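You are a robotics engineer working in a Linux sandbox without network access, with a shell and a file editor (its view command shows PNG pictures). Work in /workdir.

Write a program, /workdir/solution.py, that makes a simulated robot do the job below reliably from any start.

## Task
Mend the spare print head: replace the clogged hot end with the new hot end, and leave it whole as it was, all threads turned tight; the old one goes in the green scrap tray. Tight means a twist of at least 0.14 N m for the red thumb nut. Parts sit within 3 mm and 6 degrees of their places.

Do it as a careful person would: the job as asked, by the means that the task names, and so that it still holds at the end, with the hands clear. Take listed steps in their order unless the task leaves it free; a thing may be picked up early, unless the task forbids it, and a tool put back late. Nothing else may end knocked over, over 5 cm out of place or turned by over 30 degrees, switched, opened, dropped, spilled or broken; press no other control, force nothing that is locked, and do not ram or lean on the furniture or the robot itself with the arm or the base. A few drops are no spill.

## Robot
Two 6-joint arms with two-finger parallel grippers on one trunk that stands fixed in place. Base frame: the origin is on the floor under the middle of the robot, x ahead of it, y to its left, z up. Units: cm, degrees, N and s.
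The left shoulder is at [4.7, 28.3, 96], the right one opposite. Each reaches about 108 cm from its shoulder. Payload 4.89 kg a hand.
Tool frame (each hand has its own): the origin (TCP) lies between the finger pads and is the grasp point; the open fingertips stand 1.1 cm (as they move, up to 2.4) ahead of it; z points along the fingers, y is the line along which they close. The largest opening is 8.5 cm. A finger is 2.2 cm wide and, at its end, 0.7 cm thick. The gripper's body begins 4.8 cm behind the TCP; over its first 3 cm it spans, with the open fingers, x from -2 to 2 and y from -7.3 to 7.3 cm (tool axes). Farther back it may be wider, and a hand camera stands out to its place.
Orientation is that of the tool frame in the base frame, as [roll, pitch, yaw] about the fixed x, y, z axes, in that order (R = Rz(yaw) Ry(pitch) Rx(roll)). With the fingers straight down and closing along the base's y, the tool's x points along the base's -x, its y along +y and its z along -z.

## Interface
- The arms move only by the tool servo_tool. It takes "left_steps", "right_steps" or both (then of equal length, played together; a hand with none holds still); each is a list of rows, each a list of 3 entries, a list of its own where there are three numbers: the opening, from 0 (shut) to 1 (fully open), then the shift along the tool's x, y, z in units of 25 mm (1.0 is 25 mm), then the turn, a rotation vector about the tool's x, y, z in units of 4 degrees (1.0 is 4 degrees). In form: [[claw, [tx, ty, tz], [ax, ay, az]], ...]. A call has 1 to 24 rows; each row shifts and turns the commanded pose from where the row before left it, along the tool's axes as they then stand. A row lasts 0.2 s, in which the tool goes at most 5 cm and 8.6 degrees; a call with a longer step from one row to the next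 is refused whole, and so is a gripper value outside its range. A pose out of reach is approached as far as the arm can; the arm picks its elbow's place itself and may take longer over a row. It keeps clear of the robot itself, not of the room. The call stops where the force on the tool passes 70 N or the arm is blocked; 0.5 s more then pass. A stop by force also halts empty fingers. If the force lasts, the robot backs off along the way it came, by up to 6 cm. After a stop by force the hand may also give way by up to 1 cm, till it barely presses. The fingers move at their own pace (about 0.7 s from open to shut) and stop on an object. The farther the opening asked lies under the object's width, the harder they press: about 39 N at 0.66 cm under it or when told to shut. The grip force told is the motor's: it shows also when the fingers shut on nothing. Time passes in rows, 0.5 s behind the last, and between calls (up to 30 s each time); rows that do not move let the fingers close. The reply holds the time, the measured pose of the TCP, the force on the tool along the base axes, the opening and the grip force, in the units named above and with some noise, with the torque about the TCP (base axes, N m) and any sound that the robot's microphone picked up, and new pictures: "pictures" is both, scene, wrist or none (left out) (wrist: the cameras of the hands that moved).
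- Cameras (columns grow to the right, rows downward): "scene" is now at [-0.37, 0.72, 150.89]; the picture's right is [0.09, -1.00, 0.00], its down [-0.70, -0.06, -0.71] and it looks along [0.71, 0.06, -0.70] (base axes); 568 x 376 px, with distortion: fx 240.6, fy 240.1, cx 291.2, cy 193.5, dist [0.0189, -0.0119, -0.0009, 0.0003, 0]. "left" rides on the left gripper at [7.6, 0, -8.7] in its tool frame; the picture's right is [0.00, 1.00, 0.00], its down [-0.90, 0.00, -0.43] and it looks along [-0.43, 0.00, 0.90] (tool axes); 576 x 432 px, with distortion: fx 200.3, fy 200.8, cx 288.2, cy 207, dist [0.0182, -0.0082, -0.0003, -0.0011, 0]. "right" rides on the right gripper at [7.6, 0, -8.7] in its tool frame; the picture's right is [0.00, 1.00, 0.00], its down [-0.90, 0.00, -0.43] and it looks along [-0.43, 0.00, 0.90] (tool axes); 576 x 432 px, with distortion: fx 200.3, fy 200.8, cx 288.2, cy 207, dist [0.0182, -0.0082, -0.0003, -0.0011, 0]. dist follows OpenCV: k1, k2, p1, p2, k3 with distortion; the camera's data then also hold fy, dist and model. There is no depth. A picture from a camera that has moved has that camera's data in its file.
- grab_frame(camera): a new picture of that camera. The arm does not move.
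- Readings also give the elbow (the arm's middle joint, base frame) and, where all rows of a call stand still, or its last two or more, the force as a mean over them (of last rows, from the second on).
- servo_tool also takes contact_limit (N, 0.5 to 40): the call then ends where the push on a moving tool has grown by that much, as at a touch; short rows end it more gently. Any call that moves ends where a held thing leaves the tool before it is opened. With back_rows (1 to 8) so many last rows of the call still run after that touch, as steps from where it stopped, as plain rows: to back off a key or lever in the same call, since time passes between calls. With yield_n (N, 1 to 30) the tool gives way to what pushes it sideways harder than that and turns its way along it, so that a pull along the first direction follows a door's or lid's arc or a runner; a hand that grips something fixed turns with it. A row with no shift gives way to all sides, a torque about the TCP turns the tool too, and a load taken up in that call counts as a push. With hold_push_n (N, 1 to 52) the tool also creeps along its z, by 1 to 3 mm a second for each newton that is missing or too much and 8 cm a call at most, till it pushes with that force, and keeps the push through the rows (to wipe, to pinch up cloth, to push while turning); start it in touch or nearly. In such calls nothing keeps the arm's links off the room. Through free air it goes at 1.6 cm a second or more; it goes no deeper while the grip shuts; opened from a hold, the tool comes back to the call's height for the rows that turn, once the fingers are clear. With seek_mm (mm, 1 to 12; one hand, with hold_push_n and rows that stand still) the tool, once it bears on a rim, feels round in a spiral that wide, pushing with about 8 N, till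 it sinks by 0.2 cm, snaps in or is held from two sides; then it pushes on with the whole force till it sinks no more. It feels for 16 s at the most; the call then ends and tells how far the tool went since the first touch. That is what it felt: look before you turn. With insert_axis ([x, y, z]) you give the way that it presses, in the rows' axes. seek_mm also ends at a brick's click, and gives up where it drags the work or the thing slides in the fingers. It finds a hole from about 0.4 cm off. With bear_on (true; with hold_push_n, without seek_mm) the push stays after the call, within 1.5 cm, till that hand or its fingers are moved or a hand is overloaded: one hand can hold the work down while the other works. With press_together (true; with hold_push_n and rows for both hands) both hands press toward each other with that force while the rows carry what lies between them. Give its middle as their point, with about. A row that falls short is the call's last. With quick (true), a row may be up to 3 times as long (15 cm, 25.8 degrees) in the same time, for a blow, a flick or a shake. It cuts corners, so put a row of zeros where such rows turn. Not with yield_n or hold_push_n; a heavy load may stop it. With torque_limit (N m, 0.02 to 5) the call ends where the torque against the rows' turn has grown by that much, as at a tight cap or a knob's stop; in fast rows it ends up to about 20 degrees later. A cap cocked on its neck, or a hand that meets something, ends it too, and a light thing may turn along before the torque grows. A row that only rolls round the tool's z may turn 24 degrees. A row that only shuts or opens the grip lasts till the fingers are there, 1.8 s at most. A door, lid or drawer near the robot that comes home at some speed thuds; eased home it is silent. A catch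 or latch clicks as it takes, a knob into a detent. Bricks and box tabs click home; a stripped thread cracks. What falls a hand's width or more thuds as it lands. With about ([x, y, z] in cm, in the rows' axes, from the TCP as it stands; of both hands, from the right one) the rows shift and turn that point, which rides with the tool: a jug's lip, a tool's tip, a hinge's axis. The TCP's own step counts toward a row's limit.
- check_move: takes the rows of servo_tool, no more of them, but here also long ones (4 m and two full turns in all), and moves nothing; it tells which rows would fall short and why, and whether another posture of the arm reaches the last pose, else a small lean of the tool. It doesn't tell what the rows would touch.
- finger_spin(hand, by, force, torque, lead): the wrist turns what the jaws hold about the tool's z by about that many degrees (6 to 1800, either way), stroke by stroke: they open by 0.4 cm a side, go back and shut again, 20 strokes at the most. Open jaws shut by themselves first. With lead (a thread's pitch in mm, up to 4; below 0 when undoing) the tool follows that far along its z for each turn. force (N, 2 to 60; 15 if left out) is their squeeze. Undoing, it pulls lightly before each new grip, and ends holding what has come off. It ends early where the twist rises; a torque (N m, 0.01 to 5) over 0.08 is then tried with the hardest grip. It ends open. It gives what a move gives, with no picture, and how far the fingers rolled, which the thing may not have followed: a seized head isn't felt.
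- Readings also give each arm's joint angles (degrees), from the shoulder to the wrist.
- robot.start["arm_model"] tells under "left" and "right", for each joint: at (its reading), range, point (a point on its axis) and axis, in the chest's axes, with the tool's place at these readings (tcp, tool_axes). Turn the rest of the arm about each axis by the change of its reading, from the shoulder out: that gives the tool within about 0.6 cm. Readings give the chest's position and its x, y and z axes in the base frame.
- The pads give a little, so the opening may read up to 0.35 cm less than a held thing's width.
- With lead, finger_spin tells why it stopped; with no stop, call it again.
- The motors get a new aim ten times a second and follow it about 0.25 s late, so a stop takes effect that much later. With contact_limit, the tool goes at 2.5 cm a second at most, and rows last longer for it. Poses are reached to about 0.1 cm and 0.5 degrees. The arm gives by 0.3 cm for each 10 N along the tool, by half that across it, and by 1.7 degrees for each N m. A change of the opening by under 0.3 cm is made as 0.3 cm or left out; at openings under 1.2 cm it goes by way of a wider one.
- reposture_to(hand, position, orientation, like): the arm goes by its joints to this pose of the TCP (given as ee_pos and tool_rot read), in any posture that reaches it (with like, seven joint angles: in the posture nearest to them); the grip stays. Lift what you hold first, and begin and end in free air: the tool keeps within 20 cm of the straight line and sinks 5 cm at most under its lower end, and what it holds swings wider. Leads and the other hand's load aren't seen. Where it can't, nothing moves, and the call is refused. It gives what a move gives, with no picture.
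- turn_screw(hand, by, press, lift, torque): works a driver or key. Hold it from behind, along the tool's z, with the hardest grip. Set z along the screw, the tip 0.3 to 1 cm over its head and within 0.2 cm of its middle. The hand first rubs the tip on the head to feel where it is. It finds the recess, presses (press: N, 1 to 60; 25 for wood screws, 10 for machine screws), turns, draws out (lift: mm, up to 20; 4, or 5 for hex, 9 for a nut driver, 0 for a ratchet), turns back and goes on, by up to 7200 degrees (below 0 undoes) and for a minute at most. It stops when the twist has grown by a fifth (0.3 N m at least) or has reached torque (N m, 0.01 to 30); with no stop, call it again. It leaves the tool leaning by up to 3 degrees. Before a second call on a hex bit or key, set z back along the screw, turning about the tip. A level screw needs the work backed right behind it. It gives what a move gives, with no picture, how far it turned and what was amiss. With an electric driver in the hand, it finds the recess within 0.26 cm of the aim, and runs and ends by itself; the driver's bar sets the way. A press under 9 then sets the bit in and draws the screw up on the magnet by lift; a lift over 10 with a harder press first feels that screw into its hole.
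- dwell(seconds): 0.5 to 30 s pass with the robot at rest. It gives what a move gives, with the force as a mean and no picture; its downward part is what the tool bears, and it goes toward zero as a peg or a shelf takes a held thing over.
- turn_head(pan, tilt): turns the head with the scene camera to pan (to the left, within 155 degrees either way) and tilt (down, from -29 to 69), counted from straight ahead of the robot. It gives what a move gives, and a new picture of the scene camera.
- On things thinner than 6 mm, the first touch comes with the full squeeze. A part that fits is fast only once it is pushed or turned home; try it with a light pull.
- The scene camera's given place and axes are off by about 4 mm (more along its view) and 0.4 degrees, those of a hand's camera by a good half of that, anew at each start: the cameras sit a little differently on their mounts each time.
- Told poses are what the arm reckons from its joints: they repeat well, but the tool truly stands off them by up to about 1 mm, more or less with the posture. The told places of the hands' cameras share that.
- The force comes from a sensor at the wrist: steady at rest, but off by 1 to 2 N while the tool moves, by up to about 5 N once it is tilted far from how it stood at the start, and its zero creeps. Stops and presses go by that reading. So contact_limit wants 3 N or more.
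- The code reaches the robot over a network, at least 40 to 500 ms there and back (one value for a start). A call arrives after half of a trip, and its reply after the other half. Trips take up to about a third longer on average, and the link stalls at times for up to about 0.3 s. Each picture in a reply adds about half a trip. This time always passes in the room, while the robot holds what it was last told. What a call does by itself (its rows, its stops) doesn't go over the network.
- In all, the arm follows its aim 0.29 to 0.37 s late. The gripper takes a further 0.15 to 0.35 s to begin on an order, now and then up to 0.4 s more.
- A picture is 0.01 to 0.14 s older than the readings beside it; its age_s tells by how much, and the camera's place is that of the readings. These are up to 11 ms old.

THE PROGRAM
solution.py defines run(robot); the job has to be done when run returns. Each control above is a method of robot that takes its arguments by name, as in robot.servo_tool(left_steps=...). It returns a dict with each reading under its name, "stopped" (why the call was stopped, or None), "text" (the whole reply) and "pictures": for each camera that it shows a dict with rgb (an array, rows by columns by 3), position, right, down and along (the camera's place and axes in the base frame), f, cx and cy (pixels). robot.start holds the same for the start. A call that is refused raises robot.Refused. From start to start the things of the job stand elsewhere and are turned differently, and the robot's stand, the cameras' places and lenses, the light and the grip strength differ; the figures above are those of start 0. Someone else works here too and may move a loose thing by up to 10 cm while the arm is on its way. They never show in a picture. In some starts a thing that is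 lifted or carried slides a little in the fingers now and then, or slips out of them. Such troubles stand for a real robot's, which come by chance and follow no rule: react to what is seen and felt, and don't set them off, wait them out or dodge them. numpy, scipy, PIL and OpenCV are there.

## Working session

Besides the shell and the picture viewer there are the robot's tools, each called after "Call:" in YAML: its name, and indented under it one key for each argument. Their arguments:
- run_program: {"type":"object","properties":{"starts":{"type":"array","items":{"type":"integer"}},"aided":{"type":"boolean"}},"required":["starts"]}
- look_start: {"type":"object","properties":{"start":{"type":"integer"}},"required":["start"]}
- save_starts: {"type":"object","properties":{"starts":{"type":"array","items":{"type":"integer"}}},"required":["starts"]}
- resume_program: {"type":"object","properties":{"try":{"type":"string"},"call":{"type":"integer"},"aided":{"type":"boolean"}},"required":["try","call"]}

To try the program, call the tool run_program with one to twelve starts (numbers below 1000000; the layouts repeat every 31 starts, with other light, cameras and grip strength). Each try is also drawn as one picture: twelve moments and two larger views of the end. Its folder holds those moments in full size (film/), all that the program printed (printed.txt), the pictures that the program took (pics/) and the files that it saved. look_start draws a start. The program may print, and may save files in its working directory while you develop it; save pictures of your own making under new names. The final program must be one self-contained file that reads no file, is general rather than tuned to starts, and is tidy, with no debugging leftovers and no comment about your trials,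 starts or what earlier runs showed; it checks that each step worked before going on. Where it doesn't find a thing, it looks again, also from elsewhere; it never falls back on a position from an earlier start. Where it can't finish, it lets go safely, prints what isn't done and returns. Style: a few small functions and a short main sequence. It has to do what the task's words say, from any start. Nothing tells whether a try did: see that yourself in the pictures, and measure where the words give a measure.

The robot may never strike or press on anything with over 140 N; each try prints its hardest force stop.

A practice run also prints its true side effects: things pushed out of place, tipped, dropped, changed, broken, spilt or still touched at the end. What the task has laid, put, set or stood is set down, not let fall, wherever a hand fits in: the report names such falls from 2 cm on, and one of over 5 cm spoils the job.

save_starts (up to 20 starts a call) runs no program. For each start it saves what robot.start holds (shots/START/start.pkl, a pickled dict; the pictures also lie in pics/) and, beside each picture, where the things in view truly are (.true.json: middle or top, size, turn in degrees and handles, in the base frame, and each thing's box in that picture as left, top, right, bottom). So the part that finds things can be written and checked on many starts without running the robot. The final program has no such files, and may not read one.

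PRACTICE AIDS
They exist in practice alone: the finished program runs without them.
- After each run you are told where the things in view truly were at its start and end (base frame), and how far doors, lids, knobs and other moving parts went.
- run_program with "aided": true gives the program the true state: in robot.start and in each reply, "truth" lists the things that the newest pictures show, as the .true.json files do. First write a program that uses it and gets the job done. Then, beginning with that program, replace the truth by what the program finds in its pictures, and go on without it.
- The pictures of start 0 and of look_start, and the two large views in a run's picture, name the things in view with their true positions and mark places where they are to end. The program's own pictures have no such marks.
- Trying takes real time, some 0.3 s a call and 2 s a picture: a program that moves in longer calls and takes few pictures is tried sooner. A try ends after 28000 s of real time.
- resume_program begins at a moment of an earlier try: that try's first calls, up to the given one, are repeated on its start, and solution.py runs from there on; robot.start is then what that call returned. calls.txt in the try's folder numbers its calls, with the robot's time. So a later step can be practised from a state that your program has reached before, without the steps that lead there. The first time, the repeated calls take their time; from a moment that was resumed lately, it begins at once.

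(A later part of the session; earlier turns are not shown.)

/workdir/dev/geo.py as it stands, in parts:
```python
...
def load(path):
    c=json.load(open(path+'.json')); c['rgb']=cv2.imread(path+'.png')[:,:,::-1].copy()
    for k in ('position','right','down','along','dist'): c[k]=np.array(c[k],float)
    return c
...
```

```bash
cd /workdir && sed -n 720,1060p solution.py
```

```text
            for guess in candidates(view, part, near, 40 if last is None else 30, part.radius / 18, margin):
                in_reach = min(arm.aim_at(guess, CLOSE)[1] for arm in work.arms) < MAX_LEAN
                if in_reach and all(gap(guess, other) > 3 for other in tried):
                    tried.append(guess)
                    yield guess


def inspect(work, part, guess):
    """Follow a guess up with close pictures till the head or the tray lies right under the camera."""
    for retry in range(3):
        yaw = guess[3] if part.period == 360 else work.arm.handier(guess, guess[3])
        view = look(work, guess, yaw, CLOSE, 7.0 if part is TRAY else 3.0)
        found = candidates(view, part, at_level(guess, work.level), 12, part.radius / 40)
        if not found:
            return None
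        pose = part.refine(view, found[0], 1.5) if part.refine else found[0]
        if pose is not None and (retry or (gap(pose, guess) < 3 and abs(pose[3] - guess[3]) < 20)):
            return pose
        guess = found[0]
    return None


def find(work, part, last):
    """The pose of the head or the tray."""
    for guess in guesses(work, part, last):
        pose = inspect(work, part, guess)
        if pose is not None:
            return pose
    raise Trouble('the %s was not found' % part.name)


def find_head(work):
    work.head = find(work, HEAD, work.head)


def without_likes(work, item, view):
    """Blank out what has a part's colour and is known to be something else."""
    if item.part is SHROUD:
        view.hide(placed(work.head, CRADLE))
    for other in work.items:
        if other is not item and other.part is item.part:
            view.hide(placed(work.pose(other), prism(1.4, (-0.6, 2.4))))
    return view


def survey(work, item, guess):
    """Follow a guess up with a picture from above and three from the sides."""
    part, yaws = item.part, sweep(work.arm, guess, [125, 0, -125])
    views = [without_likes(work, item, look(work, guess, yaws[0], CLOSE, 7.0))]
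    for spot in candidates(views[0], part, at_level(guess, work.level), 9, part.radius / 30)[:1]:
        views += [without_likes(work, item, look(work, spot, yaw, CLOSE, 0.0)) for yaw in yaws]
        return fit_lie(views, part, spot)
    return None


def locate(work, item):
    """How a loose part lies."""
    for guess in guesses(work, item.part, item.place):
        lie = survey(work, item, guess)
        if lie is not None:
            if item.place is not None:      # of the turns that look alike, take the one that it had
                change = item.place[3] - lie.pose[3]
                lie.axes = lie.axes @ turned(UP * (change - wrap(change, item.part.alike)))
            item.place = lie.pose
            return lie
    raise Trouble('the %s was not found' % item.part.name)


# ---------------------------------------------------------------- choosing grips and places
# A grip is (turn, pitch): the hand's yaw less the part's, and the hand's pitch.

MAP_CELL = 0.3
ROLL_FROM = -22.0       # pitch of the hand that takes a part to roll it onto its next face
FINGER = np.vstack([cuboid(np.linspace(-1.1, 1.1, 6), np.arange(*span, 0.4), [-behind])     # from its pad's tip
                    for span, behind in (((0.2, 1.1), 0), ((0.2, 1.9), 1.2), ((2.2, 3.1), 3.5), ((3.4, 5.1), 5.0))])


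def grips(part):
    """The ways to hold a part for putting it on the head, the most upright first."""
    return [(turn, pitch) for pitch in (0, -6, 6, -12, 12, -18, 18) for turn in part.grip_yaws]


def reach_left(arm, part, feet, yaw, pitch):
    """The arm's reserve when it carries a part over these points of the bench; none if its wrist is too twisted."""
    fingers = arm.rotation(None, yaw, 0, pitch)[:, 2]
    tcp = feet[..., :3] + UP * (CARRY + part.tips) - FINGERTIP * fingers
    return np.where(abs(arm.wrist(tcp - 24.2 * fingers, yaw)) < WRIST_LIMIT, arm.reserve(tcp, fingers), -np.inf)


def serves(work, item, grip, feet, yaw, reserve):
    """Whether a grip takes a part, with this yaw on these points of the bench, to its seat and back."""
    arm, seat, (turn, pitch) = work.main, at_level(work.seat(item), work.level), grip
    swing = abs(arm.wrist(feet, yaw + turn) - arm.wrist(seat, seat[3] + turn))
    return ((reach_left(arm, item.part, seat, seat[3] + turn, pitch) > LEAST_RESERVE + 0.1)
            & (reach_left(arm, item.part, feet, yaw + turn, pitch) > reserve)
            & ((swing < 150) | (pitch == 0) | (item.part is not SHROUD)))    # a long swing tips a pitched load


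def lowest_tips(work, item, point, yaw, pitch, width):
    """How low the open fingers can come round a part without meeting the head, the tray or another part."""
    fingers = np.vstack([(FINGER + Y * width / 2) * [1, side, 1] for side in (1, -1)])
    fingers = fingers @ work.arm.rotation(point, yaw, 0, pitch).T
    fingers += at_height(point, -fingers[:, 2].min())
    things = [(work.head, HEAD_SOLIDS), (work.tray, TRAY_WALLS)] + [
        (work.pose(other), [corners for _, corners in other.part.solids]) for other in work.items if other is not item]
    heights = [work.level]
    for pose, solids in things:
        local = (fingers - pose[:3]) @ turned([0, 0, pose[3]])
        for corners in solids:
            over = ((local > corners.min(0) - 0.25) & (local < corners.max(0) + 0.25))[:, :2].all(1)
            heights += list(corners[:, 2].max() - local[over, 2])
    return max(heights) + 0.2


def serving_grip(work, item):
    """A grip that takes a part from where it stands to its seat, if there is one."""
    part = item.part
    for turn, pitch in grips(part):
        for spin in part.spins:
            pose = item.place + [0, 0, 0, spin]
            if (serves(work, item, (turn, pitch), pose, pose[3], REACH_RESERVE)
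                    and lowest_tips(work, item, pose[:3], pose[3] + turn, pitch, part.width) < pose[2] + part.tips):
                item.place = pose
                return turn, pitch
    return None


def best_hold(work, item, lie):
    """The fingertips' point, yaw, pitch and width for picking a part up as it lies; a pitch is for rolling it."""
    arm, part, top = work.arm, item.part, lie.axes[:, 2]
    holds = [(hold, 0.0) for hold in part.holds]
    holds += [(hold, ROLL_FROM) for hold in part.rolling_holds if lie.toppled and arm is work.right]
    options = []
    for index, ((point, axis, width), pitch) in enumerate(holds):
        middle, line = lie.points(point), lie.axes @ axis
        for side, twist, shift in product((90, -90), (0, -15, 15), (0, -0.5, 0.5, -0.9, 0.9)):
            yaw = arm.allowed(middle, heading(line) + side + twist)
            tips = middle + shift * unit(yaw) - 0.6 * UP
            _, lean = hand_for(arm, at_height(tips, work.level + TRAVEL - FINGERTIP), yaw, pitch)
            if pitch and (shift > 0 or lean > 25 or not part.two_sided and top @ unit(yaw) < -0.3):
                continue
            raised = max(lowest_tips(work, item, tips, yaw, pitch, width + 0.8) - tips[2], 0)
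            merit = (middle[2] - 6 * line[2] ** 2 + (2 - 6 * raised if pitch else -raised) - 3 * raised ** 2
                     - 0.3 * np.hypot(*point[:2]) - 3 * abs(line @ unit(yaw)) - 2 * abs(shift)
                     - abs(arm.wrist(middle, yaw)) / 900 - lean / 30 - 2.5 * item.failed.count(index)
                     + 0.3 * (part is NEW_END) * lie.axes[:, 0] @ unit(yaw))
            options.append((merit, index, tips + UP * raised, yaw, pitch, width))
    _, index, *hold = max(options, key=lambda option: option[0])
    item.failed += (index,)
    return hold


def free_bench(work, item):
    """A field round the head, and which of its points are bare bench that the big shroud will not need."""
    field = grid(30, MAP_CELL) + work.head[:3]
    seen, bare = np.sum([bare_bench(view, work.head, field) for view in wide_views(work, work.head)], 0)
    _, labels, stats, _ = cv2.connectedComponentsWithStats(np.uint8(2 * bare <= seen))
    stain = stats[labels, cv2.CC_STAT_AREA] * MAP_CELL ** 2 < 5
    free = ((labels == 0) | stain) & ~covered(box(-9.0, 5.7, 6.0), work.head, field)
    if item is not work.shroud and work.shroud.place is None and work.old_end.place is None:
        free &= ~covered(SHROUD.room, best_place(work, work.shroud, field, free)[0], field)
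    return field, free


def best_place(work, item, field, free):
    """The pose near the head that leaves a part the most room, and a grip that serves there."""
    arm, part, options = work.arm, item.part, []
    room = cv2.distanceTransform(np.pad(np.uint8(free), 1), cv2.DIST_L2, 5)[1:-1, 1:-1] * MAP_CELL
    for yaw in work.main.yaw_at(work.head, np.arange(-130, 131, 20)) - part.grip_yaws[0]:
        margin = cv2.erode(room, np.uint8(covered(part.room, [0, 0, 0, yaw], grid(6, MAP_CELL))))
        feet, margin = field[margin > 0.25], margin[margin > 0.25]
        merit = (40 * np.minimum(margin, 0.9) + 8 * np.minimum(margin, 1.8) + 2 * np.minimum(margin, 4)
                 - np.linalg.norm(feet - work.head[:3], axis=-1))
        lack = REACH_RESERVE - reach_left(arm, part, feet, yaw + item.turn, item.pitch) if arm.load is item else 0
        for grip in grips(part):
            usable = serves(work, item, grip, feet, yaw, REACH_RESERVE + 0.5) & (lack < 5)
            if usable.any():
                score = np.where(usable, merit - abs(grip[1]) - 6 * np.maximum(lack, 0), -np.inf)
                options.append((score.max(), np.r_[feet[score.argmax()], yaw], grip))
    if not options:
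        raise Trouble('there is no free place for the ' + part.name)
    return max(options, key=lambda option: option[0])[1:]


def open_place(work, part, field, free):
    """A roomy pose on the bench, at which the right hand can also pitch far over toward the bench's open side."""
    arm = work.right
    yaw = arm.azimuth(work.head) + 72

    def area(obstacles, shape):
        kernel = np.float32(covered(shape, [0, 0, 0, yaw], grid(30, MAP_CELL)))
        return cv2.filter2D(np.float32(obstacles), -1, kernel * MAP_CELL ** 2)

    tall = covered(box(-8.5, 5.2, 5.2), work.head, field) | covered(SHROUD.room, work.pose(work.shroud), field)
    above = field + UP * TRAVEL
    reserve = np.min([arm.reserve(above, arm.rotation(None, yaw, 0, part.roll)[:, 2]) - 3,
                      3 * (arm.reserve(above) + 7), work.main.reserve(above)], 0)
    under_hand = box(28 - part.roll, -2, 9)     # the farther over, the longer it lies low
    cost = (6 * area(~free, box(-4, 4, 5.5)) + 0.3 * area(~free, box(-12, -4, 6)) + area(tall, under_hand)
            + np.linalg.norm(field - work.head[:3], axis=-1) - 8 * np.minimum(reserve, 0))
    return np.r_[field.reshape(-1, 3)[cost.argmin()], yaw]


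# ---------------------------------------------------------------- handling

def rise(work):
    """Lift the hand, or its load, clear of the studs."""
    arm = work.arm
    height = work.level + (CARRY + arm.load_depth(arm.rot) if arm.load else TRAVEL) - arm.pos[2]
    if height > 0.3:
        arm.go(arm.aim + UP * height, step=2.0)


def use_arm(work, arm):
    """Take the other arm out of the way."""
    other = work.left if arm is work.right else work.right
    rest = np.array([42.0, 36.0 * other.sign, 114.0])
    if gap(other.aim, rest) > 1:
        other.go(other.aim + (UP - 0.4 * unit(other.azimuth(other.aim))) * max(work.level + 20 - other.aim[2], 0))
        other.go(rest, other.yaw_at(rest, 0))
    work.arm = arm


def finger_lift(width):
    """How far the fingertips draw back as they open this wide."""
    return 1.33 * ((width - 1.1) / 7.4) ** 2


def hand_for(arm, tips, yaw, pitch=0.0):
    """The TCP and the least lean that put the fingertips at a point."""
    _, lean = arm.aim_at(tips, FINGERTIP, yaw, pitch, LEAST_RESERVE)
    rot = arm.rotation(tips, yaw, lean, pitch)
    return tips + UP * 1.1 * np.abs(rot[2, :2]).sum() - FINGERTIP * rot[:, 2], lean


def come_down(work, tips, yaw, opening, pitch=0.0):
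    """Lower the open fingertips to a point."""
    arm, above = work.arm, at_height(tips, work.level + TRAVEL - FINGERTIP)
    tcp, lean = hand_for(arm, above, yaw, pitch)
    arm.opening = opening + lean / 30
    arm.go(tcp, yaw, lean, pitch)
    if abs(arm.width - arm.opening) > 0.3:
        arm.fingers(arm.opening)
    arm.idle_force = arm.force
    if arm.feel(tcp + tips - above, step=0.35) and arm.pos[2] > (tcp + tips - above)[2] + 0.3:
        raise Trouble('the fingers met something on their way down')


def shut_on(arm, name, width, tolerance=0.16):
    if abs(arm.fingers(0) - width) > tolerance:
        raise Trouble('the fingers did not shut on the ' + name)


def take(work, item, lie, tips, turn, pitch):
    """Note how a part lies in the fingers that have just shut on it."""
    arm = work.arm
    pitch += arm.lean * unit(arm.azimuth(tips)) @ unit(arm.yaw)
    square = arm.rotation(None, arm.yaw, 0, pitch)
    item.held = Lie((tips - arm.pos) @ arm.rot * [1, 0, 1] + (lie.origin - tips) @ square, square.T @ lie.axes)
    item.turn, item.pitch, arm.load = turn, pitch, item


def grasp(work, item, grip, slack=0.0):
    """Grip a part that stands upright, on its seat or on the bench."""
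    part, pose, (turn, pitch) = item.part, work.pose(item), grip
    tips = pose[:3] + UP * part.tips
    come_down(work, tips, pose[3] + turn, part.opening + slack, pitch)
    item.place = pose
    shut_on(work.arm, part.name, part.width)
    take(work, item, Lie(pose[:3], turned([0, 0, pose[3]])), tips, turn, pitch)


def lift_out(work):
    """Lift the load, gently at first, from a place that it is not to go back to."""
    arm, item, start = work.arm, work.arm.load, work.arm.pos
    if arm.feel(start + UP, step=0.12, limit=9.0) or arm.force[2] < arm.idle_force[2] - 2.5:
        arm.feel(start, limit=9.0)
        arm.load = None
        item.place = None if gap(item.place, work.seat(item)) < 0.3 else item.place
        raise Trouble('the %s is still fast' % item.part.name)
    item.place = None
    rise(work)


def draw_out(work, item, lie):
    """Draw a part that the fingers cannot get round into the open, with their shut tips on its top."""
    arm, corners = work.arm, lie.points(item.part.corners)
    top = corners[corners[:, 2] > corners[:, 2].max() - 0.3].mean(0)

    def hindrance(way):
        path = [top + distance * unit(way) for distance in (-0.4, 0.8, 2.0, 3.5)]
        return sum(lowest_tips(work, item, point, way, 0, 0) + gap(point, work.head) / 100 for point in path)

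    way = min(range(0, 360, 15), key=hindrance)
    come_down(work, top - 0.4 * unit(way) + UP * 0.6, arm.handier(top, way), 0)
    arm.feel(arm.aim - UP * 1.2)
    arm.feel(arm.aim + 4 * unit(way) - UP * 0.1, step=0.3, limit=6.0)
    item.failed = ()
    raise Trouble('the %s had to be drawn into the open' % item.part.name)


def pick_up(work, item, lie):
    """Lift a part however it lies, with an arm that reaches it well. True if it is held for rolling it over."""
    for other in work.items:        # its neighbours may have been moved, too
        if other is not item and other.place is not None and gap(other.place, lie.origin) < 9.5:
            locate(work, other)
    leans = {arm: arm.aim_at(lie.pose, TRAVEL)[1] for arm in work.arms}
    wanted = work.right if lie.toppled and item.part.rolling_holds else work.main
    use_arm(work, wanted if leans[wanted] < 18 else min(leans, key=leans.get))
    if len(item.failed) > 2:
        draw_out(work, item, lie)
    tips, yaw, pitch, width = best_hold(work, item, lie)
    come_down(work, tips - UP * finger_lift(width), yaw, width + 1.4, pitch)
    shut_on(work.arm, item.part.name, width, 0.95)
    turn = yaw - lie.pose[3]
    turn = yaw - heading(lie.axes[:, 2]) if lie.toppled else turn - wrap(turn - item.part.grip_yaws[0], 180)
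    take(work, item, lie, tips, turn, pitch)
    slope = np.degrees(np.arctan2(lie.axes[:, 2] @ unit(yaw), lie.axes[2, 2]))
    item.pitch = np.clip(item.pitch + wrap(slope, 90), -25, 35)
    lift_out(work)
    item.failed = ()
    return bool(pitch)


def carry(work, pose, roll=0.0):
    """Bring the load over a pose; it is level unless it is to be rolled."""
    arm, item = work.arm, work.arm.load
    yaw, pitch = (pose[3], roll) if roll else (arm.allowed(pose, pose[3] + item.turn), item.pitch)
    _, lean = hand_for(arm, at_height(pose, work.level + CARRY + item.part.tips), yaw, pitch)
    rot = arm.rotation(pose, yaw, lean, pitch)
    tcp = pose[:3] - rot @ item.held.points(UP * item.part.height / 2)
    arm.go(at_height(tcp, work.level + CARRY + arm.load_depth(rot)), yaw, lean, pitch, step=2.5)


def lower(work, level):
    """Lower the load till it touches."""
    arm, item = work.arm, work.arm.load
    end = at_height(arm.aim, level + arm.load_depth(arm.rot))
    touched = arm.feel(end + UP, step=0.45) or arm.feel(end - UP)
    if not touched or arm.pos[2] > end[2] + 1.6:
        item.place = None
```

```bash
cd /workdir && sed -n 1060,1402p solution.py
```

```text
        item.place = None
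        raise Trouble('the %s found nothing to stand on' % item.part.name)
    item.place, arm.load = arm.load_pose, None


def release(work, opening):
    work.arm.fingers(opening)
    rise(work)


def set_down(work, pose):
    carry(work, pose)
    lower(work, pose[2])
    release(work, work.arm.width + 1.3)


def roll_over(work, pose):
    """Set the load down on an edge, so far rolled that it comes to rest on its next face."""
    arm = work.arm
    carry(work, pose, arm.load.part.roll)
    lower(work, pose[2])
    arm.fingers(arm.width + 0.8)
    arm.go(arm.aim - 3.5 * arm.rot[:, 2], step=0.5)
    rise(work)
    arm.go(arm.aim, pose[3])


def let_go(work):
    """Set down whatever is held, where it came from if it can be, and lift the hand clear."""
    arm, item = work.arm, work.arm.load
    if not item and arm.opening == 0:
        arm.fingers(max(arm.width + 0.8, 1.3))
    rise(work)
    if item:
        set_down(work, open_place(work, item.part, *free_bench(work, item)) if item.place is None else item.place)


def height_error(work, item):
    """Feel with shut fingers how much higher a part's top is than on its seat."""
    arm, seat = work.arm, work.seat(item)
    tcp = seat[:3] + UP * (item.part.height + FINGERTIP)
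    arm.opening = 0.0
    arm.go(at_height(tcp, work.level + TRAVEL), arm.handier(tcp, seat[3]))
    arm.fingers(0)
    if not arm.feel(tcp + UP * 0.8, step=0.35):
        arm.feel(tcp - UP * 1.3, step=0.1)
    error = arm.pos[2] - tcp[2]
    rise(work)
    return error


# ---------------------------------------------------------------- getting ready

THREAD, THREAD_PITCH = 0.6, 0.1     # how far a nut runs down, in all and with each turn


def spot_head(work):
    """A rough pose of the head from the scene camera."""
    picture = work.robot.start['pictures']['scene']
    for pan, tilt in ((0, 45), (-30, 45), (30, 45), (0, 25), (0, 45)):
        found = candidates(View(picture), WHOLE_HEAD, np.array([70, 0, BENCH_LEVEL, 0]), 55, 0.5)
        if found:
            return found[0]
        picture = work.robot.turn_head(pan=pan, tilt=tilt)['pictures']['scene']
    raise Trouble('the print head was not found')


def stud_reserve(arm, head):
    return arm.reserve(placed(head, cuboid((0,), (3.6, -3.6), (TRAVEL,)))).min()


def bring_near(work, spare=0.0):
    """Find the head, and slide it by its motor if the upright hand cannot work on it there."""
    arm, motor = work.arm, MOTOR.mean(0)
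    for _ in range(3):
        find_head(work)
        head = work.head
        lack, wrist = REACH_RESERVE - stud_reserve(arm, head), arm.wrist(head, head[3])
        if lack < -spare and 10 * spare - WRIST_LIMIT < wrist < WRIST_LIMIT:
            return
        goal = head.copy()
        goal[3] += wrist - np.clip(wrist, 10 - WRIST_LIMIT, WRIST_LIMIT - 3)
        goal[:3] -= unit(heading(head[:3] - arm.base)) * max(lack + 1.0, 0)
        come_down(work, placed(head, motor), arm.handier(head, head[3]), 6.0)
        shut_on(arm, 'motor', 4.2, 0.25)
        arm.go(arm.aim + placed(goal, motor) - placed(head, motor), arm.yaw + goal[3] - head[3], arm.lean, step=0.3)
        release(work, 6.0)
        work.head = goal
    raise Trouble('the print head is out of reach')


def calibrate(work):
    """Find how the hand's camera really sits, from the head's screws seen from four sides."""
    arm, head, seen = work.arm, work.head, []
    for yaw in sorted(head[3] + np.arange(0, 360, 90), key=lambda yaw: arm.wrist(head, yaw)):
        view = look(work, placed(head, [-1, 0, 0]), yaw, CLOSE, 3.5)
        points = [(screw, find_screw(view, placed(head, screw), 1.5)) for screw in SCREWS]
        seen += [(view, screw, view.pixels(point)) for screw, point in points if point is not None]

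    def misfit(values):
        pose, errors = head + np.insert(values[6:], 2, 0), [0.6 * values[:6]]
        for view, screw, pixel in seen:
            view.mount = values[:6]
            errors.append(view.pixels(placed(pose, screw)) - pixel)
        return np.concatenate(errors)

    fit = least_squares(misfit, np.zeros(9), loss='soft_l1', f_scale=0.3)
    if len(seen) < 7 or np.percentile(np.abs(fit.fun), 80) > 0.6:
        raise Trouble('the pictures of the head do not agree')
    arm.mount, work.head = fit.x[:6], head + np.insert(fit.x[6:], 2, 0)


def set_up(work):
    work.head = spot_head(work)
    for _ in range(2):
        work.main = max(work.arms, key=lambda arm: min(stud_reserve(arm, work.head), 3.0))
        use_arm(work, work.main)
        find_head(work)
    bring_near(work, spare=0.5)
    error = height_error(work, work.nuts[0]) + THREAD
    if error < -0.55:
        raise Trouble('the fingers felt no thumb nut on its stud')
    work.head[2] += error
    calibrate(work)
    work.tray = find(work, TRAY, work.tray)


def in_tray(work, lie, part):
    middle = lie.points(UP * part.height / 2)
    return covered(box(-4.7, 4.7, 3.7), work.tray, middle) and middle[2] < work.level + 1.1 + part.height / 2


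def fetch(work, item):
    """Find a loose part, and move it till it stands upright where a grip takes it to its seat."""
    bench = None
    for _ in range(8):
        lie = locate(work, item)
        upright = lie.axes[2, 2] > 0.95 and abs(lie.origin[2] - work.level) < 0.5
        if upright and not in_tray(work, lie, item.part) and len(item.failed) < 2:
            item.place = at_level(lie.pose, work.level)
            if serving_grip(work, item):
                return
        bench = bench or free_bench(work, item)
        if pick_up(work, item, lie):
            roll_over(work, open_place(work, item.part, *bench))
        else:
            set_down(work, open_place(work, item.part, *bench) if lie.toppled else best_place(work, item, *bench)[0])
        use_arm(work, work.main)
    raise Trouble('the %s could not be stood up within reach' % item.part.name)


# ---------------------------------------------------------------- threads

STROKE = 324.0          # a whole number of the nut's ten flats
TURNING_TIPS = 0.88     # height of the fingertips over a loose nut's foot at which they pass over the fan
PRESS = 15.0            # N; keeps the loose head from turning along
TIGHT = 0.26            # N m; well over the 0.14 that is asked for


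def regrip(work, nut, wrist):
    """Swing the open fingers round to this wrist angle and take the nut anew."""
    arm, tcp = work.arm, work.seat(nut)[:3] + UP * (TURNING_TIPS + FINGERTIP)
    arm.fingers(NUT.opening)
    arm.go(tcp, arm.yaw_at(tcp, wrist))
    shut_on(arm, NUT.name, NUT.width, 0.25)


def reach_round(work, nut, wrist):
    tips = work.seat(nut)[:3] + UP * TURNING_TIPS
    come_down(work, tips, work.arm.yaw_at(tips, wrist), NUT.opening)


def turns(arm, angle, rate):
    """Rows that turn clockwise, at most rate degrees each, and follow the thread."""
    count = int(abs(angle) / rate - 0.01) + 1
    return [arm.row((0, 0, THREAD_PITCH * angle / count / 360), (0, 0, angle / count))] * count


def unscrew(work, nut, yaw):
    """Undo a nut and leave it loose on its stud, with two flats toward fingers of this yaw."""
    arm = work.arm
    reach_round(work, nut, STROKE / 2)
    shut_on(arm, NUT.name, NUT.width, 0.25)
    arm.press(turns(arm, -72, 6), PRESS)
    for angle in [-STROKE] * 7 + [(arm.wrist(arm.pos, yaw) - STROKE / 2) % 36 - 72]:
        regrip(work, nut, STROKE / 2)
        if arm.play(turns(arm, angle, 23.5), torque_limit=0.1):
            regrip(work, nut, STROKE / 2)
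            arm.press(turns(arm, -108, 8), PRESS)
    release(work, NUT.opening)


def tighten(work, nut):
    """Run a nut down, then turn it tight slowly while pressing the head onto the bench."""
    arm = work.arm
    reach_round(work, nut, -STROKE / 2)
    for _ in range(6):
        regrip(work, nut, -STROKE / 2)
        if arm.play(turns(arm, STROKE, 23.5), torque_limit=0.08):
            break
    for rate, limit in ((9, 0.1), (3.5, TIGHT)):
        for _ in range(16):
            regrip(work, nut, -STROKE / 2)
            if 'torque' in str(arm.press(turns(arm, 16 * rate, rate), PRESS, torque_limit=limit)):
                break
        else:
            raise Trouble('a thumb nut does not get tight')
    release(work, NUT.opening)
    if abs(height_error(work, nut) + THREAD) > 0.12:
        raise Trouble('a thumb nut is not down on the shroud')


# ---------------------------------------------------------------- taking apart and putting together

def take_off(work, item):
    """Take a nut or the shroud off the head and set it down beside it."""
    if item.place is not None:
        fetch(work, item)
        return
    bring_near(work)
    place, grip = best_place(work, item, *free_bench(work, item))
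    bring_near(work)
    if item.part is NUT:
        unscrew(work, item, work.head[3] + grip[0])
        find_head(work)
    grasp(work, item, grip)
    lift_out(work)
    set_down(work, place)


def scrap(work, item):
    """Take the old hot end out of its cradle and lay it in the tray."""
    work.tray = find(work, TRAY, work.tray)
    if item.place is None:
        bring_near(work)
        item.place = work.seat(item)
        grasp(work, item, (work.arm.handier(work.head, work.head[3]) - work.head[3], 0))
        lift_out(work)
    else:
        lie = locate(work, item)
        if in_tray(work, lie, item.part):
            return
        pick_up(work, item, lie)
    work.tray = find(work, TRAY, work.tray)
    set_down(work, np.r_[work.tray[:3] + UP * 0.4, work.arm.handier(work.tray, work.tray[3]) - item.turn])
    if not in_tray(work, locate(work, item), item.part):
        raise Trouble('the clogged hot end is not in the tray')


def load_error(arm, view):
    """How far the load seems to sit off where it was taken."""
    part = arm.load.part
    ideal = np.r_[arm.load_pose[:3], arm.yaw - part.grip_yaws[0]]
    pose = part.refine(view, ideal, 0.7)
    if pose is None:
        raise Trouble('the %s is not seen between the fingers' % part.name)
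    return (pose - ideal)[:3]


def seat_load(work):
    """Lower the load onto its seat, feeling round for the way in if it lands on a rim."""
    arm, item = work.arm, work.arm.load
    home, entry = arm.pos + (work.seat(item) - arm.load_pose)[:3], item.part.entry
    if not arm.feel(home + UP * (entry + 0.35), step=0.3):
        arm.feel(home - UP * 0.5, step=0.1 if entry < 1 else 0.2, limit=4.0)
    if arm.pos[2] > home[2] + entry / 2:
        arm.press([arm.row()] * 24, 8, seek_mm=3)
    elif arm.pos[2] > home[2] + 0.12:
        arm.press([arm.row()] * 10, 8)
    if not -0.45 < arm.pos[2] - home[2] < 0.15 + entry / 5:
        raise Trouble('the %s does not go into its seat' % item.part.name)
    item.place, arm.load = None, None
    release(work, item.part.opening)


def bring_to_seat(work, item):
    """Take a part from the bench and hold it over its seat, knowing just where both are."""
    arm = work.arm
    bring_near(work)
    grip = serving_grip(work, item)
    if grip is None:
        raise Trouble('no grip takes the %s to the head' % item.part.name)
    item.failed += ('upright',)
    grasp(work, item, grip, slack=0.6)
    item.held.origin += load_error(arm, arm.view()) @ arm.rot
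    rise(work)
    carry(work, work.seat(item))
    view = arm.view()
    if np.linalg.norm(load_error(arm, view)) > 0.17:
        raise Trouble('the %s has slid in the fingers' % item.part.name)
    head = follow_head(view, work.head, 0.9)
    if head is None:
        raise Trouble('the print head is not where it was')
    work.head = head


def put_on(work, item):
    """Seat a part on the head and feel that it is there; turn a nut tight."""
    if item.place is not None:
        fetch(work, item)
        if item is work.shroud:
            put_on(work, work.new_end)      # it must still sit right when it gets covered
        bring_to_seat(work, item)
        seat_load(work)
    bring_near(work)
    low, high = (-THREAD - 0.12, 0.4) if item.part is NUT else (-0.15, 0.1)
    if not low < height_error(work, item) < high:
        item.place = work.seat(item)
        raise Trouble('the %s does not sit right' % item.part.name)
    if item.part is NUT:
        tighten(work, item)


def attempt(work, step, *args, tries=12):
    """Do a step, beginning anew with empty hands when something goes wrong."""
    for _ in range(tries):
        try:
            let_go(work)
            if work.arm is not work.main:
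                use_arm(work, work.main)
            step(work, *args)
            return True
        except Trouble as trouble:
            print('%s: %s' % (step.__name__.replace('_', ' '), trouble))
    return False


def withdraw(work):
    for arm in work.arms:
        use_arm(work, arm)


def run(robot):
    work = Work(robot)
    first, second = work.nuts
    steps = [(set_up,), (fetch, work.new_end),
             (take_off, first), (take_off, second), (take_off, work.shroud), (scrap, work.old_end),
             (put_on, work.new_end), (put_on, work.shroud), (put_on, first), (put_on, second)]
    while steps and attempt(work, *steps[0]):
        steps.pop(0)
    attempt(work, withdraw)
    for step, *items in steps:
        print('Not done:', step.__name__.replace('_', ' '), *[item.part.name for item in items])
```

```bash
cd /workdir && ls runs | tail -5; cat dev/mktight.py; for d in runs/054*; do echo $d; ls $d; cat $d/printed.txt | head -70; done
```

```text
053_start119
053_start121
053_start122
053_start94
054_start110
import re, sys, glob
run = sys.argv[1]
vec = lambda l: [float(v) for v in l.split('[')[1].split(']')[0].split()]
for l in open('/workdir/runs/%s/log.txt' % run):
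    if l.startswith('STEP withdraw'): break
    m = re.match(r'#(\d+) (?:t\S+ ([lr]))?', l)
    if m: n = int(m[1]); side = m[2] or side
    if l.startswith('calibrate'): mount = vec(l)[:6]
    if l.startswith('inspect print head ['): head = vec(l)
code = 'STATE = %r\n' % dict(side=side, mount=mount, head=head) + '''
def run(robot):
    robot.start['pictures'] = {s: robot.grab_frame(camera=s)['pictures'][s] for s in ('left', 'right')}
    work = Work(robot)
    arm = work.main = work.arm = work.left if STATE['side'] == 'l' else work.right
    work.head = np.array(STATE['head']); arm.mount = np.array(STATE['mount'])
    for nut, way in zip(work.nuts, (1, -1)):
        find_head(work)
        reach_round(work, nut, 0); regrip(work, nut, 0)
        arm.play([arm.row()] * 6, hold_push_n=PRESS, bear_on=True)
        y0, out = heading(arm.rot[:, 0]), []
        for k in range(14):
            arm.play([arm.row(turn=(0, 0, 0.5 * way if k < 8 else 3 * way))] + [arm.row()] * 2, hold_push_n=PRESS, bear_on=True)
            out.append((round(float(wrap(y0 - heading(arm.rot[:, 0]))), 1), arm.reply[arm.side + '_moment'][2]))
        print('tighter' if way > 0 else 'undo', out)
        arm.aim, arm.aim_rot = arm.pos, arm.rot
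        release(work, NUT.opening)
    find_head(work)
'''
src = ''.join(open(f).read() for f in sorted(glob.glob('/workdir/src/[a-f]_*.py')))
open('/workdir/solution.py', 'w').write(src + code + open('/workdir/dev/wrap.py').read())
print('call', n)
runs/054_start110
calls.txt
film
film.png
log.txt
pics
printed.txt
solution.py
tighter [(0.2, 0.18), (0.8, 0.19), (1.4, 0.17), (1.7, 0.21), (2.4, 0.22), (2.6, 0.15), (3.3, 0.23), (3.9, 0.24), (6.7, 0.22), (9.5, 0.27), (12.8, 0.23), (15.7, 0.19), (18.8, 0.16), (21.6, 0.16)]
undo [(-0.5, -0.03), (-1.0, -0.02), (-1.5, -0.02), (-2.0, -0.02), (-2.5, 0.0), (-3.0, -0.02), (-3.5, 0.03), (-4.1, -0.01), (-7.2, 0.02), (-10.1, -0.12), (-13.0, -0.16), (-15.8, -0.15), (-18.7, -0.13), (-21.7, -0.09)]
calls 52 time 971.5 cpu 3
```

```bash
cd /workdir && ls; ls shots | head -40 | tr '\n' ' '; f=$(ls shots/0/*.true.json shots/0/pics/*.true.json 2>/dev/null | head -1); echo $f; python - <<'E'
import json,glob
for s in (0,1,2,3,5):
    fs=glob.glob(f'/workdir/shots/{s}/**/*scene*.true.json',recursive=True)
    if not fs: continue
    d=json.load(open(fs[0]))
    d=d if isinstance(d,list) else d.get('things',d)
    print(s,[ (t.get('name'),{k:v for k,v in t.items() if 'turn' in k or 'yaw' in k}) for t in d])
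E
tail -25 runs/054_start110/log.txt | cut -c1-170
```

```text
__pycache__
build.sh
dev
pics
runs
shots
solution.py
src
start0
summ.py
0 1 10 11 12 13 14 15 16 17 18 19 2 20 21 22 23 24 25 26 27 28 29 3 30 4 5 6 7 8 9 shots/0/pics/000_left.true.json
0 [('spare print head', {'yaw': -62.0}), ('new hot end', {'yaw': 175.0}), ('fan shroud', {'yaw': -62.0}), ('red thumb nut', {'yaw': -62.0}), ('red thumb nut', {'yaw': -62.0}), ('clogged hot end', {'yaw': -62.0}), ('green scrap tray', {'yaw': -45.0}), ('cross screwdriver', {'yaw': 39.0}), ('green scrap tray', {'yaw': -45.0}), ('red spare gear', {'yaw': -5.0}), ('blue spare gear', {'yaw': -25.0}), ('yellow spare gear', {'yaw': -45.0}), ('yellow filament offcut', {'yaw': -37.0}), ('dryer heat dial', {}), ('wiping cloth', {}), ('printed case lid', {'yaw': -41.0})]
1 [('spare print head', {'yaw': -38.0}), ('new hot end', {'yaw': 43.0}), ('fan shroud', {'yaw': -38.0}), ('red thumb nut', {'yaw': -38.0}), ('red thumb nut', {'yaw': -38.0}), ('clogged hot end', {'yaw': -38.0}), ('green scrap tray', {'yaw': -45.0}), ('green scrap tray', {'yaw': -45.0}), ('cross screwdriver', {'yaw': 39.0}), ('red spare gear', {'yaw': -5.0}), ('yellow spare gear', {'yaw': -45.0}), ('blue spare gear', {'yaw': -25.0})]
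2 [('spare print head', {'yaw': -43.0}), ('new hot end', {'yaw': -108.0}), ('fan shroud', {'yaw': -43.0}), ('red thumb nut', {'yaw': -43.0}), ('red thumb nut', {'yaw': -43.0}), ('clogged hot end', {'yaw': -43.0}), ('green scrap tray', {'yaw': -45.0}), ('cross screwdriver', {'yaw': 39.0}), ('red spare gear', {'yaw': -5.0}), ('green scrap tray', {'yaw': -45.0}), ('blue spare gear', {'yaw': -25.0}), ('yellow spare gear', {'yaw': -45.0}), ('dryer heat dial', {}), ('printed case lid', {'yaw': -41.0}), ('wiping cloth', {}), ('dryer start button', {})]
3 [('spare print head', {'yaw': -17.0}), ('new hot end', {'yaw': -87.0}), ('fan shroud', {'yaw': -17.0}), ('red thumb nut', {'yaw': -17.0}), ('red thumb nut', {'yaw': -17.0}), ('clogged hot end', {'yaw': -17.0}), ('green scrap tray', {'yaw': -45.0}), ('cross screwdriver', {'yaw': 39.0}), ('green scrap tray', {'yaw': -45.0}), ('red spare gear', {'yaw': -5.0}), ('wiping cloth', {}), ('blue spare gear', {'yaw': -25.0}), ('yellow filament offcut', {'yaw': -37.0}), ('yellow spare gear', {'yaw': -45.0})]
5 [('spare print head', {'yaw': -60.0}), ('new hot end', {'yaw': 171.0}), ('fan shroud', {'yaw': -60.0}), ('red thumb nut', {'yaw': -60.0}), ('red thumb nut', {'yaw': -60.0}), ('clogged hot end', {'yaw': -60.0}), ('green scrap tray', {'yaw': -45.0}), ('cross screwdriver', {'yaw': 39.0}), ('green scrap tray', {'yaw': -45.0}), ('red spare gear', {'yaw': -5.0}), ('blue spare gear', {'yaw': -25.0}), ('yellow spare gear', {'yaw': -45.0}), ('yellow filament offcut', {'yaw': -37.0}), ('wiping cloth', {})]
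#31 t944.3 r n1  [74.5, -3.04, 88.47] [-179.9, -0.2, -159.9] j6 -0.2 w 3.0 F [1.6, 0.1, 0.9] Mz 0.0  aim [ 0.    0.01 -0.03]
#32 t945.2 r n1  [74.5, -3.04, 88.47] [-179.9, -0.2, -159.9] j6 -0.2 w 3.0 F [1.8, 0.2, 0.9] Mz 0.01  aim [ 0.01  0.01 -0.04]
#33 t946.5 r n1  [74.5, -3.03, 88.47] [-179.9, -0.2, -160.4] j6 0.3 w 2.2 F [1.2, 1.1, 1.3] Mz 0.04  aim [ 0.   -0.   -0.02]
#34 t948.4 r n6 {'hold_push_n': 15.0, 'bear_on': True} [74.49, -3.03, 88.47] [-179.9, 0.0, -160.4] j6 0.2 w 2.2 F [-2.0, -1.7, 14.8] Mz 0.04  aim [ 0.01 -0.   -0.02]
#35 t949.7 r n3 {'hold_push_n': 15.0, 'bear_on': True} [74.49, -3.03, 88.46] [-179.9, 0.1, -159.9] j6 -0.2 w 2.2 F [-2.2, -1.5, 15.5] Mz -0.03  aim [ 0.01 -0.   -0.01]
#36 t951.0 r n3 {'hold_push_n': 15.0, 'bear_on': True} [74.49, -3.03, 88.46] [-179.8, 0.3, -159.4] j6 -0.7 w 2.2 F [-1.5, -1.9, 15.8] Mz -0.02  aim [ 0.01 -0.   -0.01]
#37 t952.3 r n3 {'hold_push_n': 15.0, 'bear_on': True} [74.51, -3.03, 88.45] [-179.9, 0.0, -158.9] j6 -1.2 w 2.2 F [-2.2, -1.9, 16.2] Mz -0.02  aim [-0.01 -0.    0.  ]
#38 t953.6 r n3 {'hold_push_n': 15.0, 'bear_on': True} [74.51, -3.03, 88.45] [180.0, 0.2, -158.4] j6 -1.7 w 2.2 F [-2.2, -1.9, 15.9] Mz -0.02  aim [-0.01 -0.    0.  ]
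#39 t954.8 r n3 {'hold_push_n': 15.0, 'bear_on': True} [74.51, -3.03, 88.44] [-179.9, 0.4, -157.9] j6 -2.2 w 2.2 F [-1.8, -1.5, 15.3] Mz 0.0  aim [-0.01 -0.    0.01]
#40 t956.1 r n3 {'hold_push_n': 15.0, 'bear_on': True} [74.52, -3.03, 88.43] [179.9, 0.1, -157.4] j6 -2.8 w 2.2 F [-2.3, -2.0, 15.6] Mz -0.02  aim [-0.02 -0.    0.02]
#41 t957.4 r n3 {'hold_push_n': 15.0, 'bear_on': True} [74.52, -3.03, 88.43] [-180.0, 0.3, -156.9] j6 -3.3 w 2.2 F [-2.4, -2.0, 15.4] Mz 0.03  aim [-0.02 -0.    0.02]
#42 t958.7 r n3 {'hold_push_n': 15.0, 'bear_on': True} [74.52, -3.03, 88.42] [-180.0, 0.4, -156.3] j6 -3.8 w 2.16 F [-1.8, -1.6, 14.8] Mz -0.01  aim [-0.02 -0.    0.03]
#43 t960.0 r n3 {'hold_push_n': 15.0, 'bear_on': True} [74.58, -3.01, 88.4] [179.8, 0.3, -153.2] j6 -7.1 w 2.16 F [-2.0, -1.3, 13.8] Mz 0.02  aim [-0.08 -0.02  0.05]
#44 t961.3 r n3 {'hold_push_n': 15.0, 'bear_on': True} [74.59, -2.98, 88.37] [-179.9, 0.2, -150.3] j6 -9.8 w 2.12 F [1.4, 0.2, 12.4] Mz -0.12  aim [-0.09 -0.05  0.08]
#45 t962.6 r n3 {'hold_push_n': 15.0, 'bear_on': True} [74.59, -2.98, 88.35] [-180.0, 0.2, -147.4] j6 -12.8 w 2.12 F [-2.3, -1.6, 14.9] Mz -0.16  aim [-0.09 -0.05  0.1 ]
#46 t963.9 r n3 {'hold_push_n': 15.0, 'bear_on': True} [74.56, -2.98, 88.36] [-179.9, 0.5, -144.6] j6 -15.6 w 2.12 F [1.5, -1.0, 14.8] Mz -0.15  aim [-0.06 -0.05  0.09]
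#47 t965.1 r n3 {'hold_push_n': 15.0, 'bear_on': True} [74.56, -2.98, 88.36] [-180.0, 0.4, -141.7] j6 -18.5 w 2.12 F [0.3, -1.3, 15.8] Mz -0.13  aim [-0.06 -0.05  0.09]
#48 t966.4 r n3 {'hold_push_n': 15.0, 'bear_on': True} [74.57, -2.97, 88.35] [-180.0, 0.3, -138.7] j6 -21.5 w 2.12 F [0.1, -1.5, 16.1] Mz -0.09  aim [-0.07 -0.06  0.1 ]
#49 t967.5 r n1  [74.47, -2.98, 87.53] [180.0, 0.3, -138.1] j6 -22.0 w 3.04 F [1.3, -0.3, 0.6] Mz 0.01  aim [0.1  0.01 0.82]
#50 t968.6 r n2  [74.54, -3.0, 90.55] [-179.9, -0.4, -138.2] j6 -21.9 w 3.04 F [1.6, -0.4, 0.3] Mz 0.01  aim [-0.07  0.02 -0.02]
#51 t971.5 r n7  [74.5, 1.64, 91.45] [180.0, -0.1, -39.4] j6 -117.6 w 8.52 F [1.3, -0.4, 0.7] Mz 0.01  aim [-0.04  0.02 -0.02]
#52 pic right
drift [ 0.   -0.05 -0.01] aim [-0.02  0.01 -0.01]
cand print head [(0.95, [76.8, -0.2, 79.9, 320.0])]
inspect print head [ 76.8   -0.24  79.93 320.82] [0.98, 0.98, 0.99, 0.99]
```

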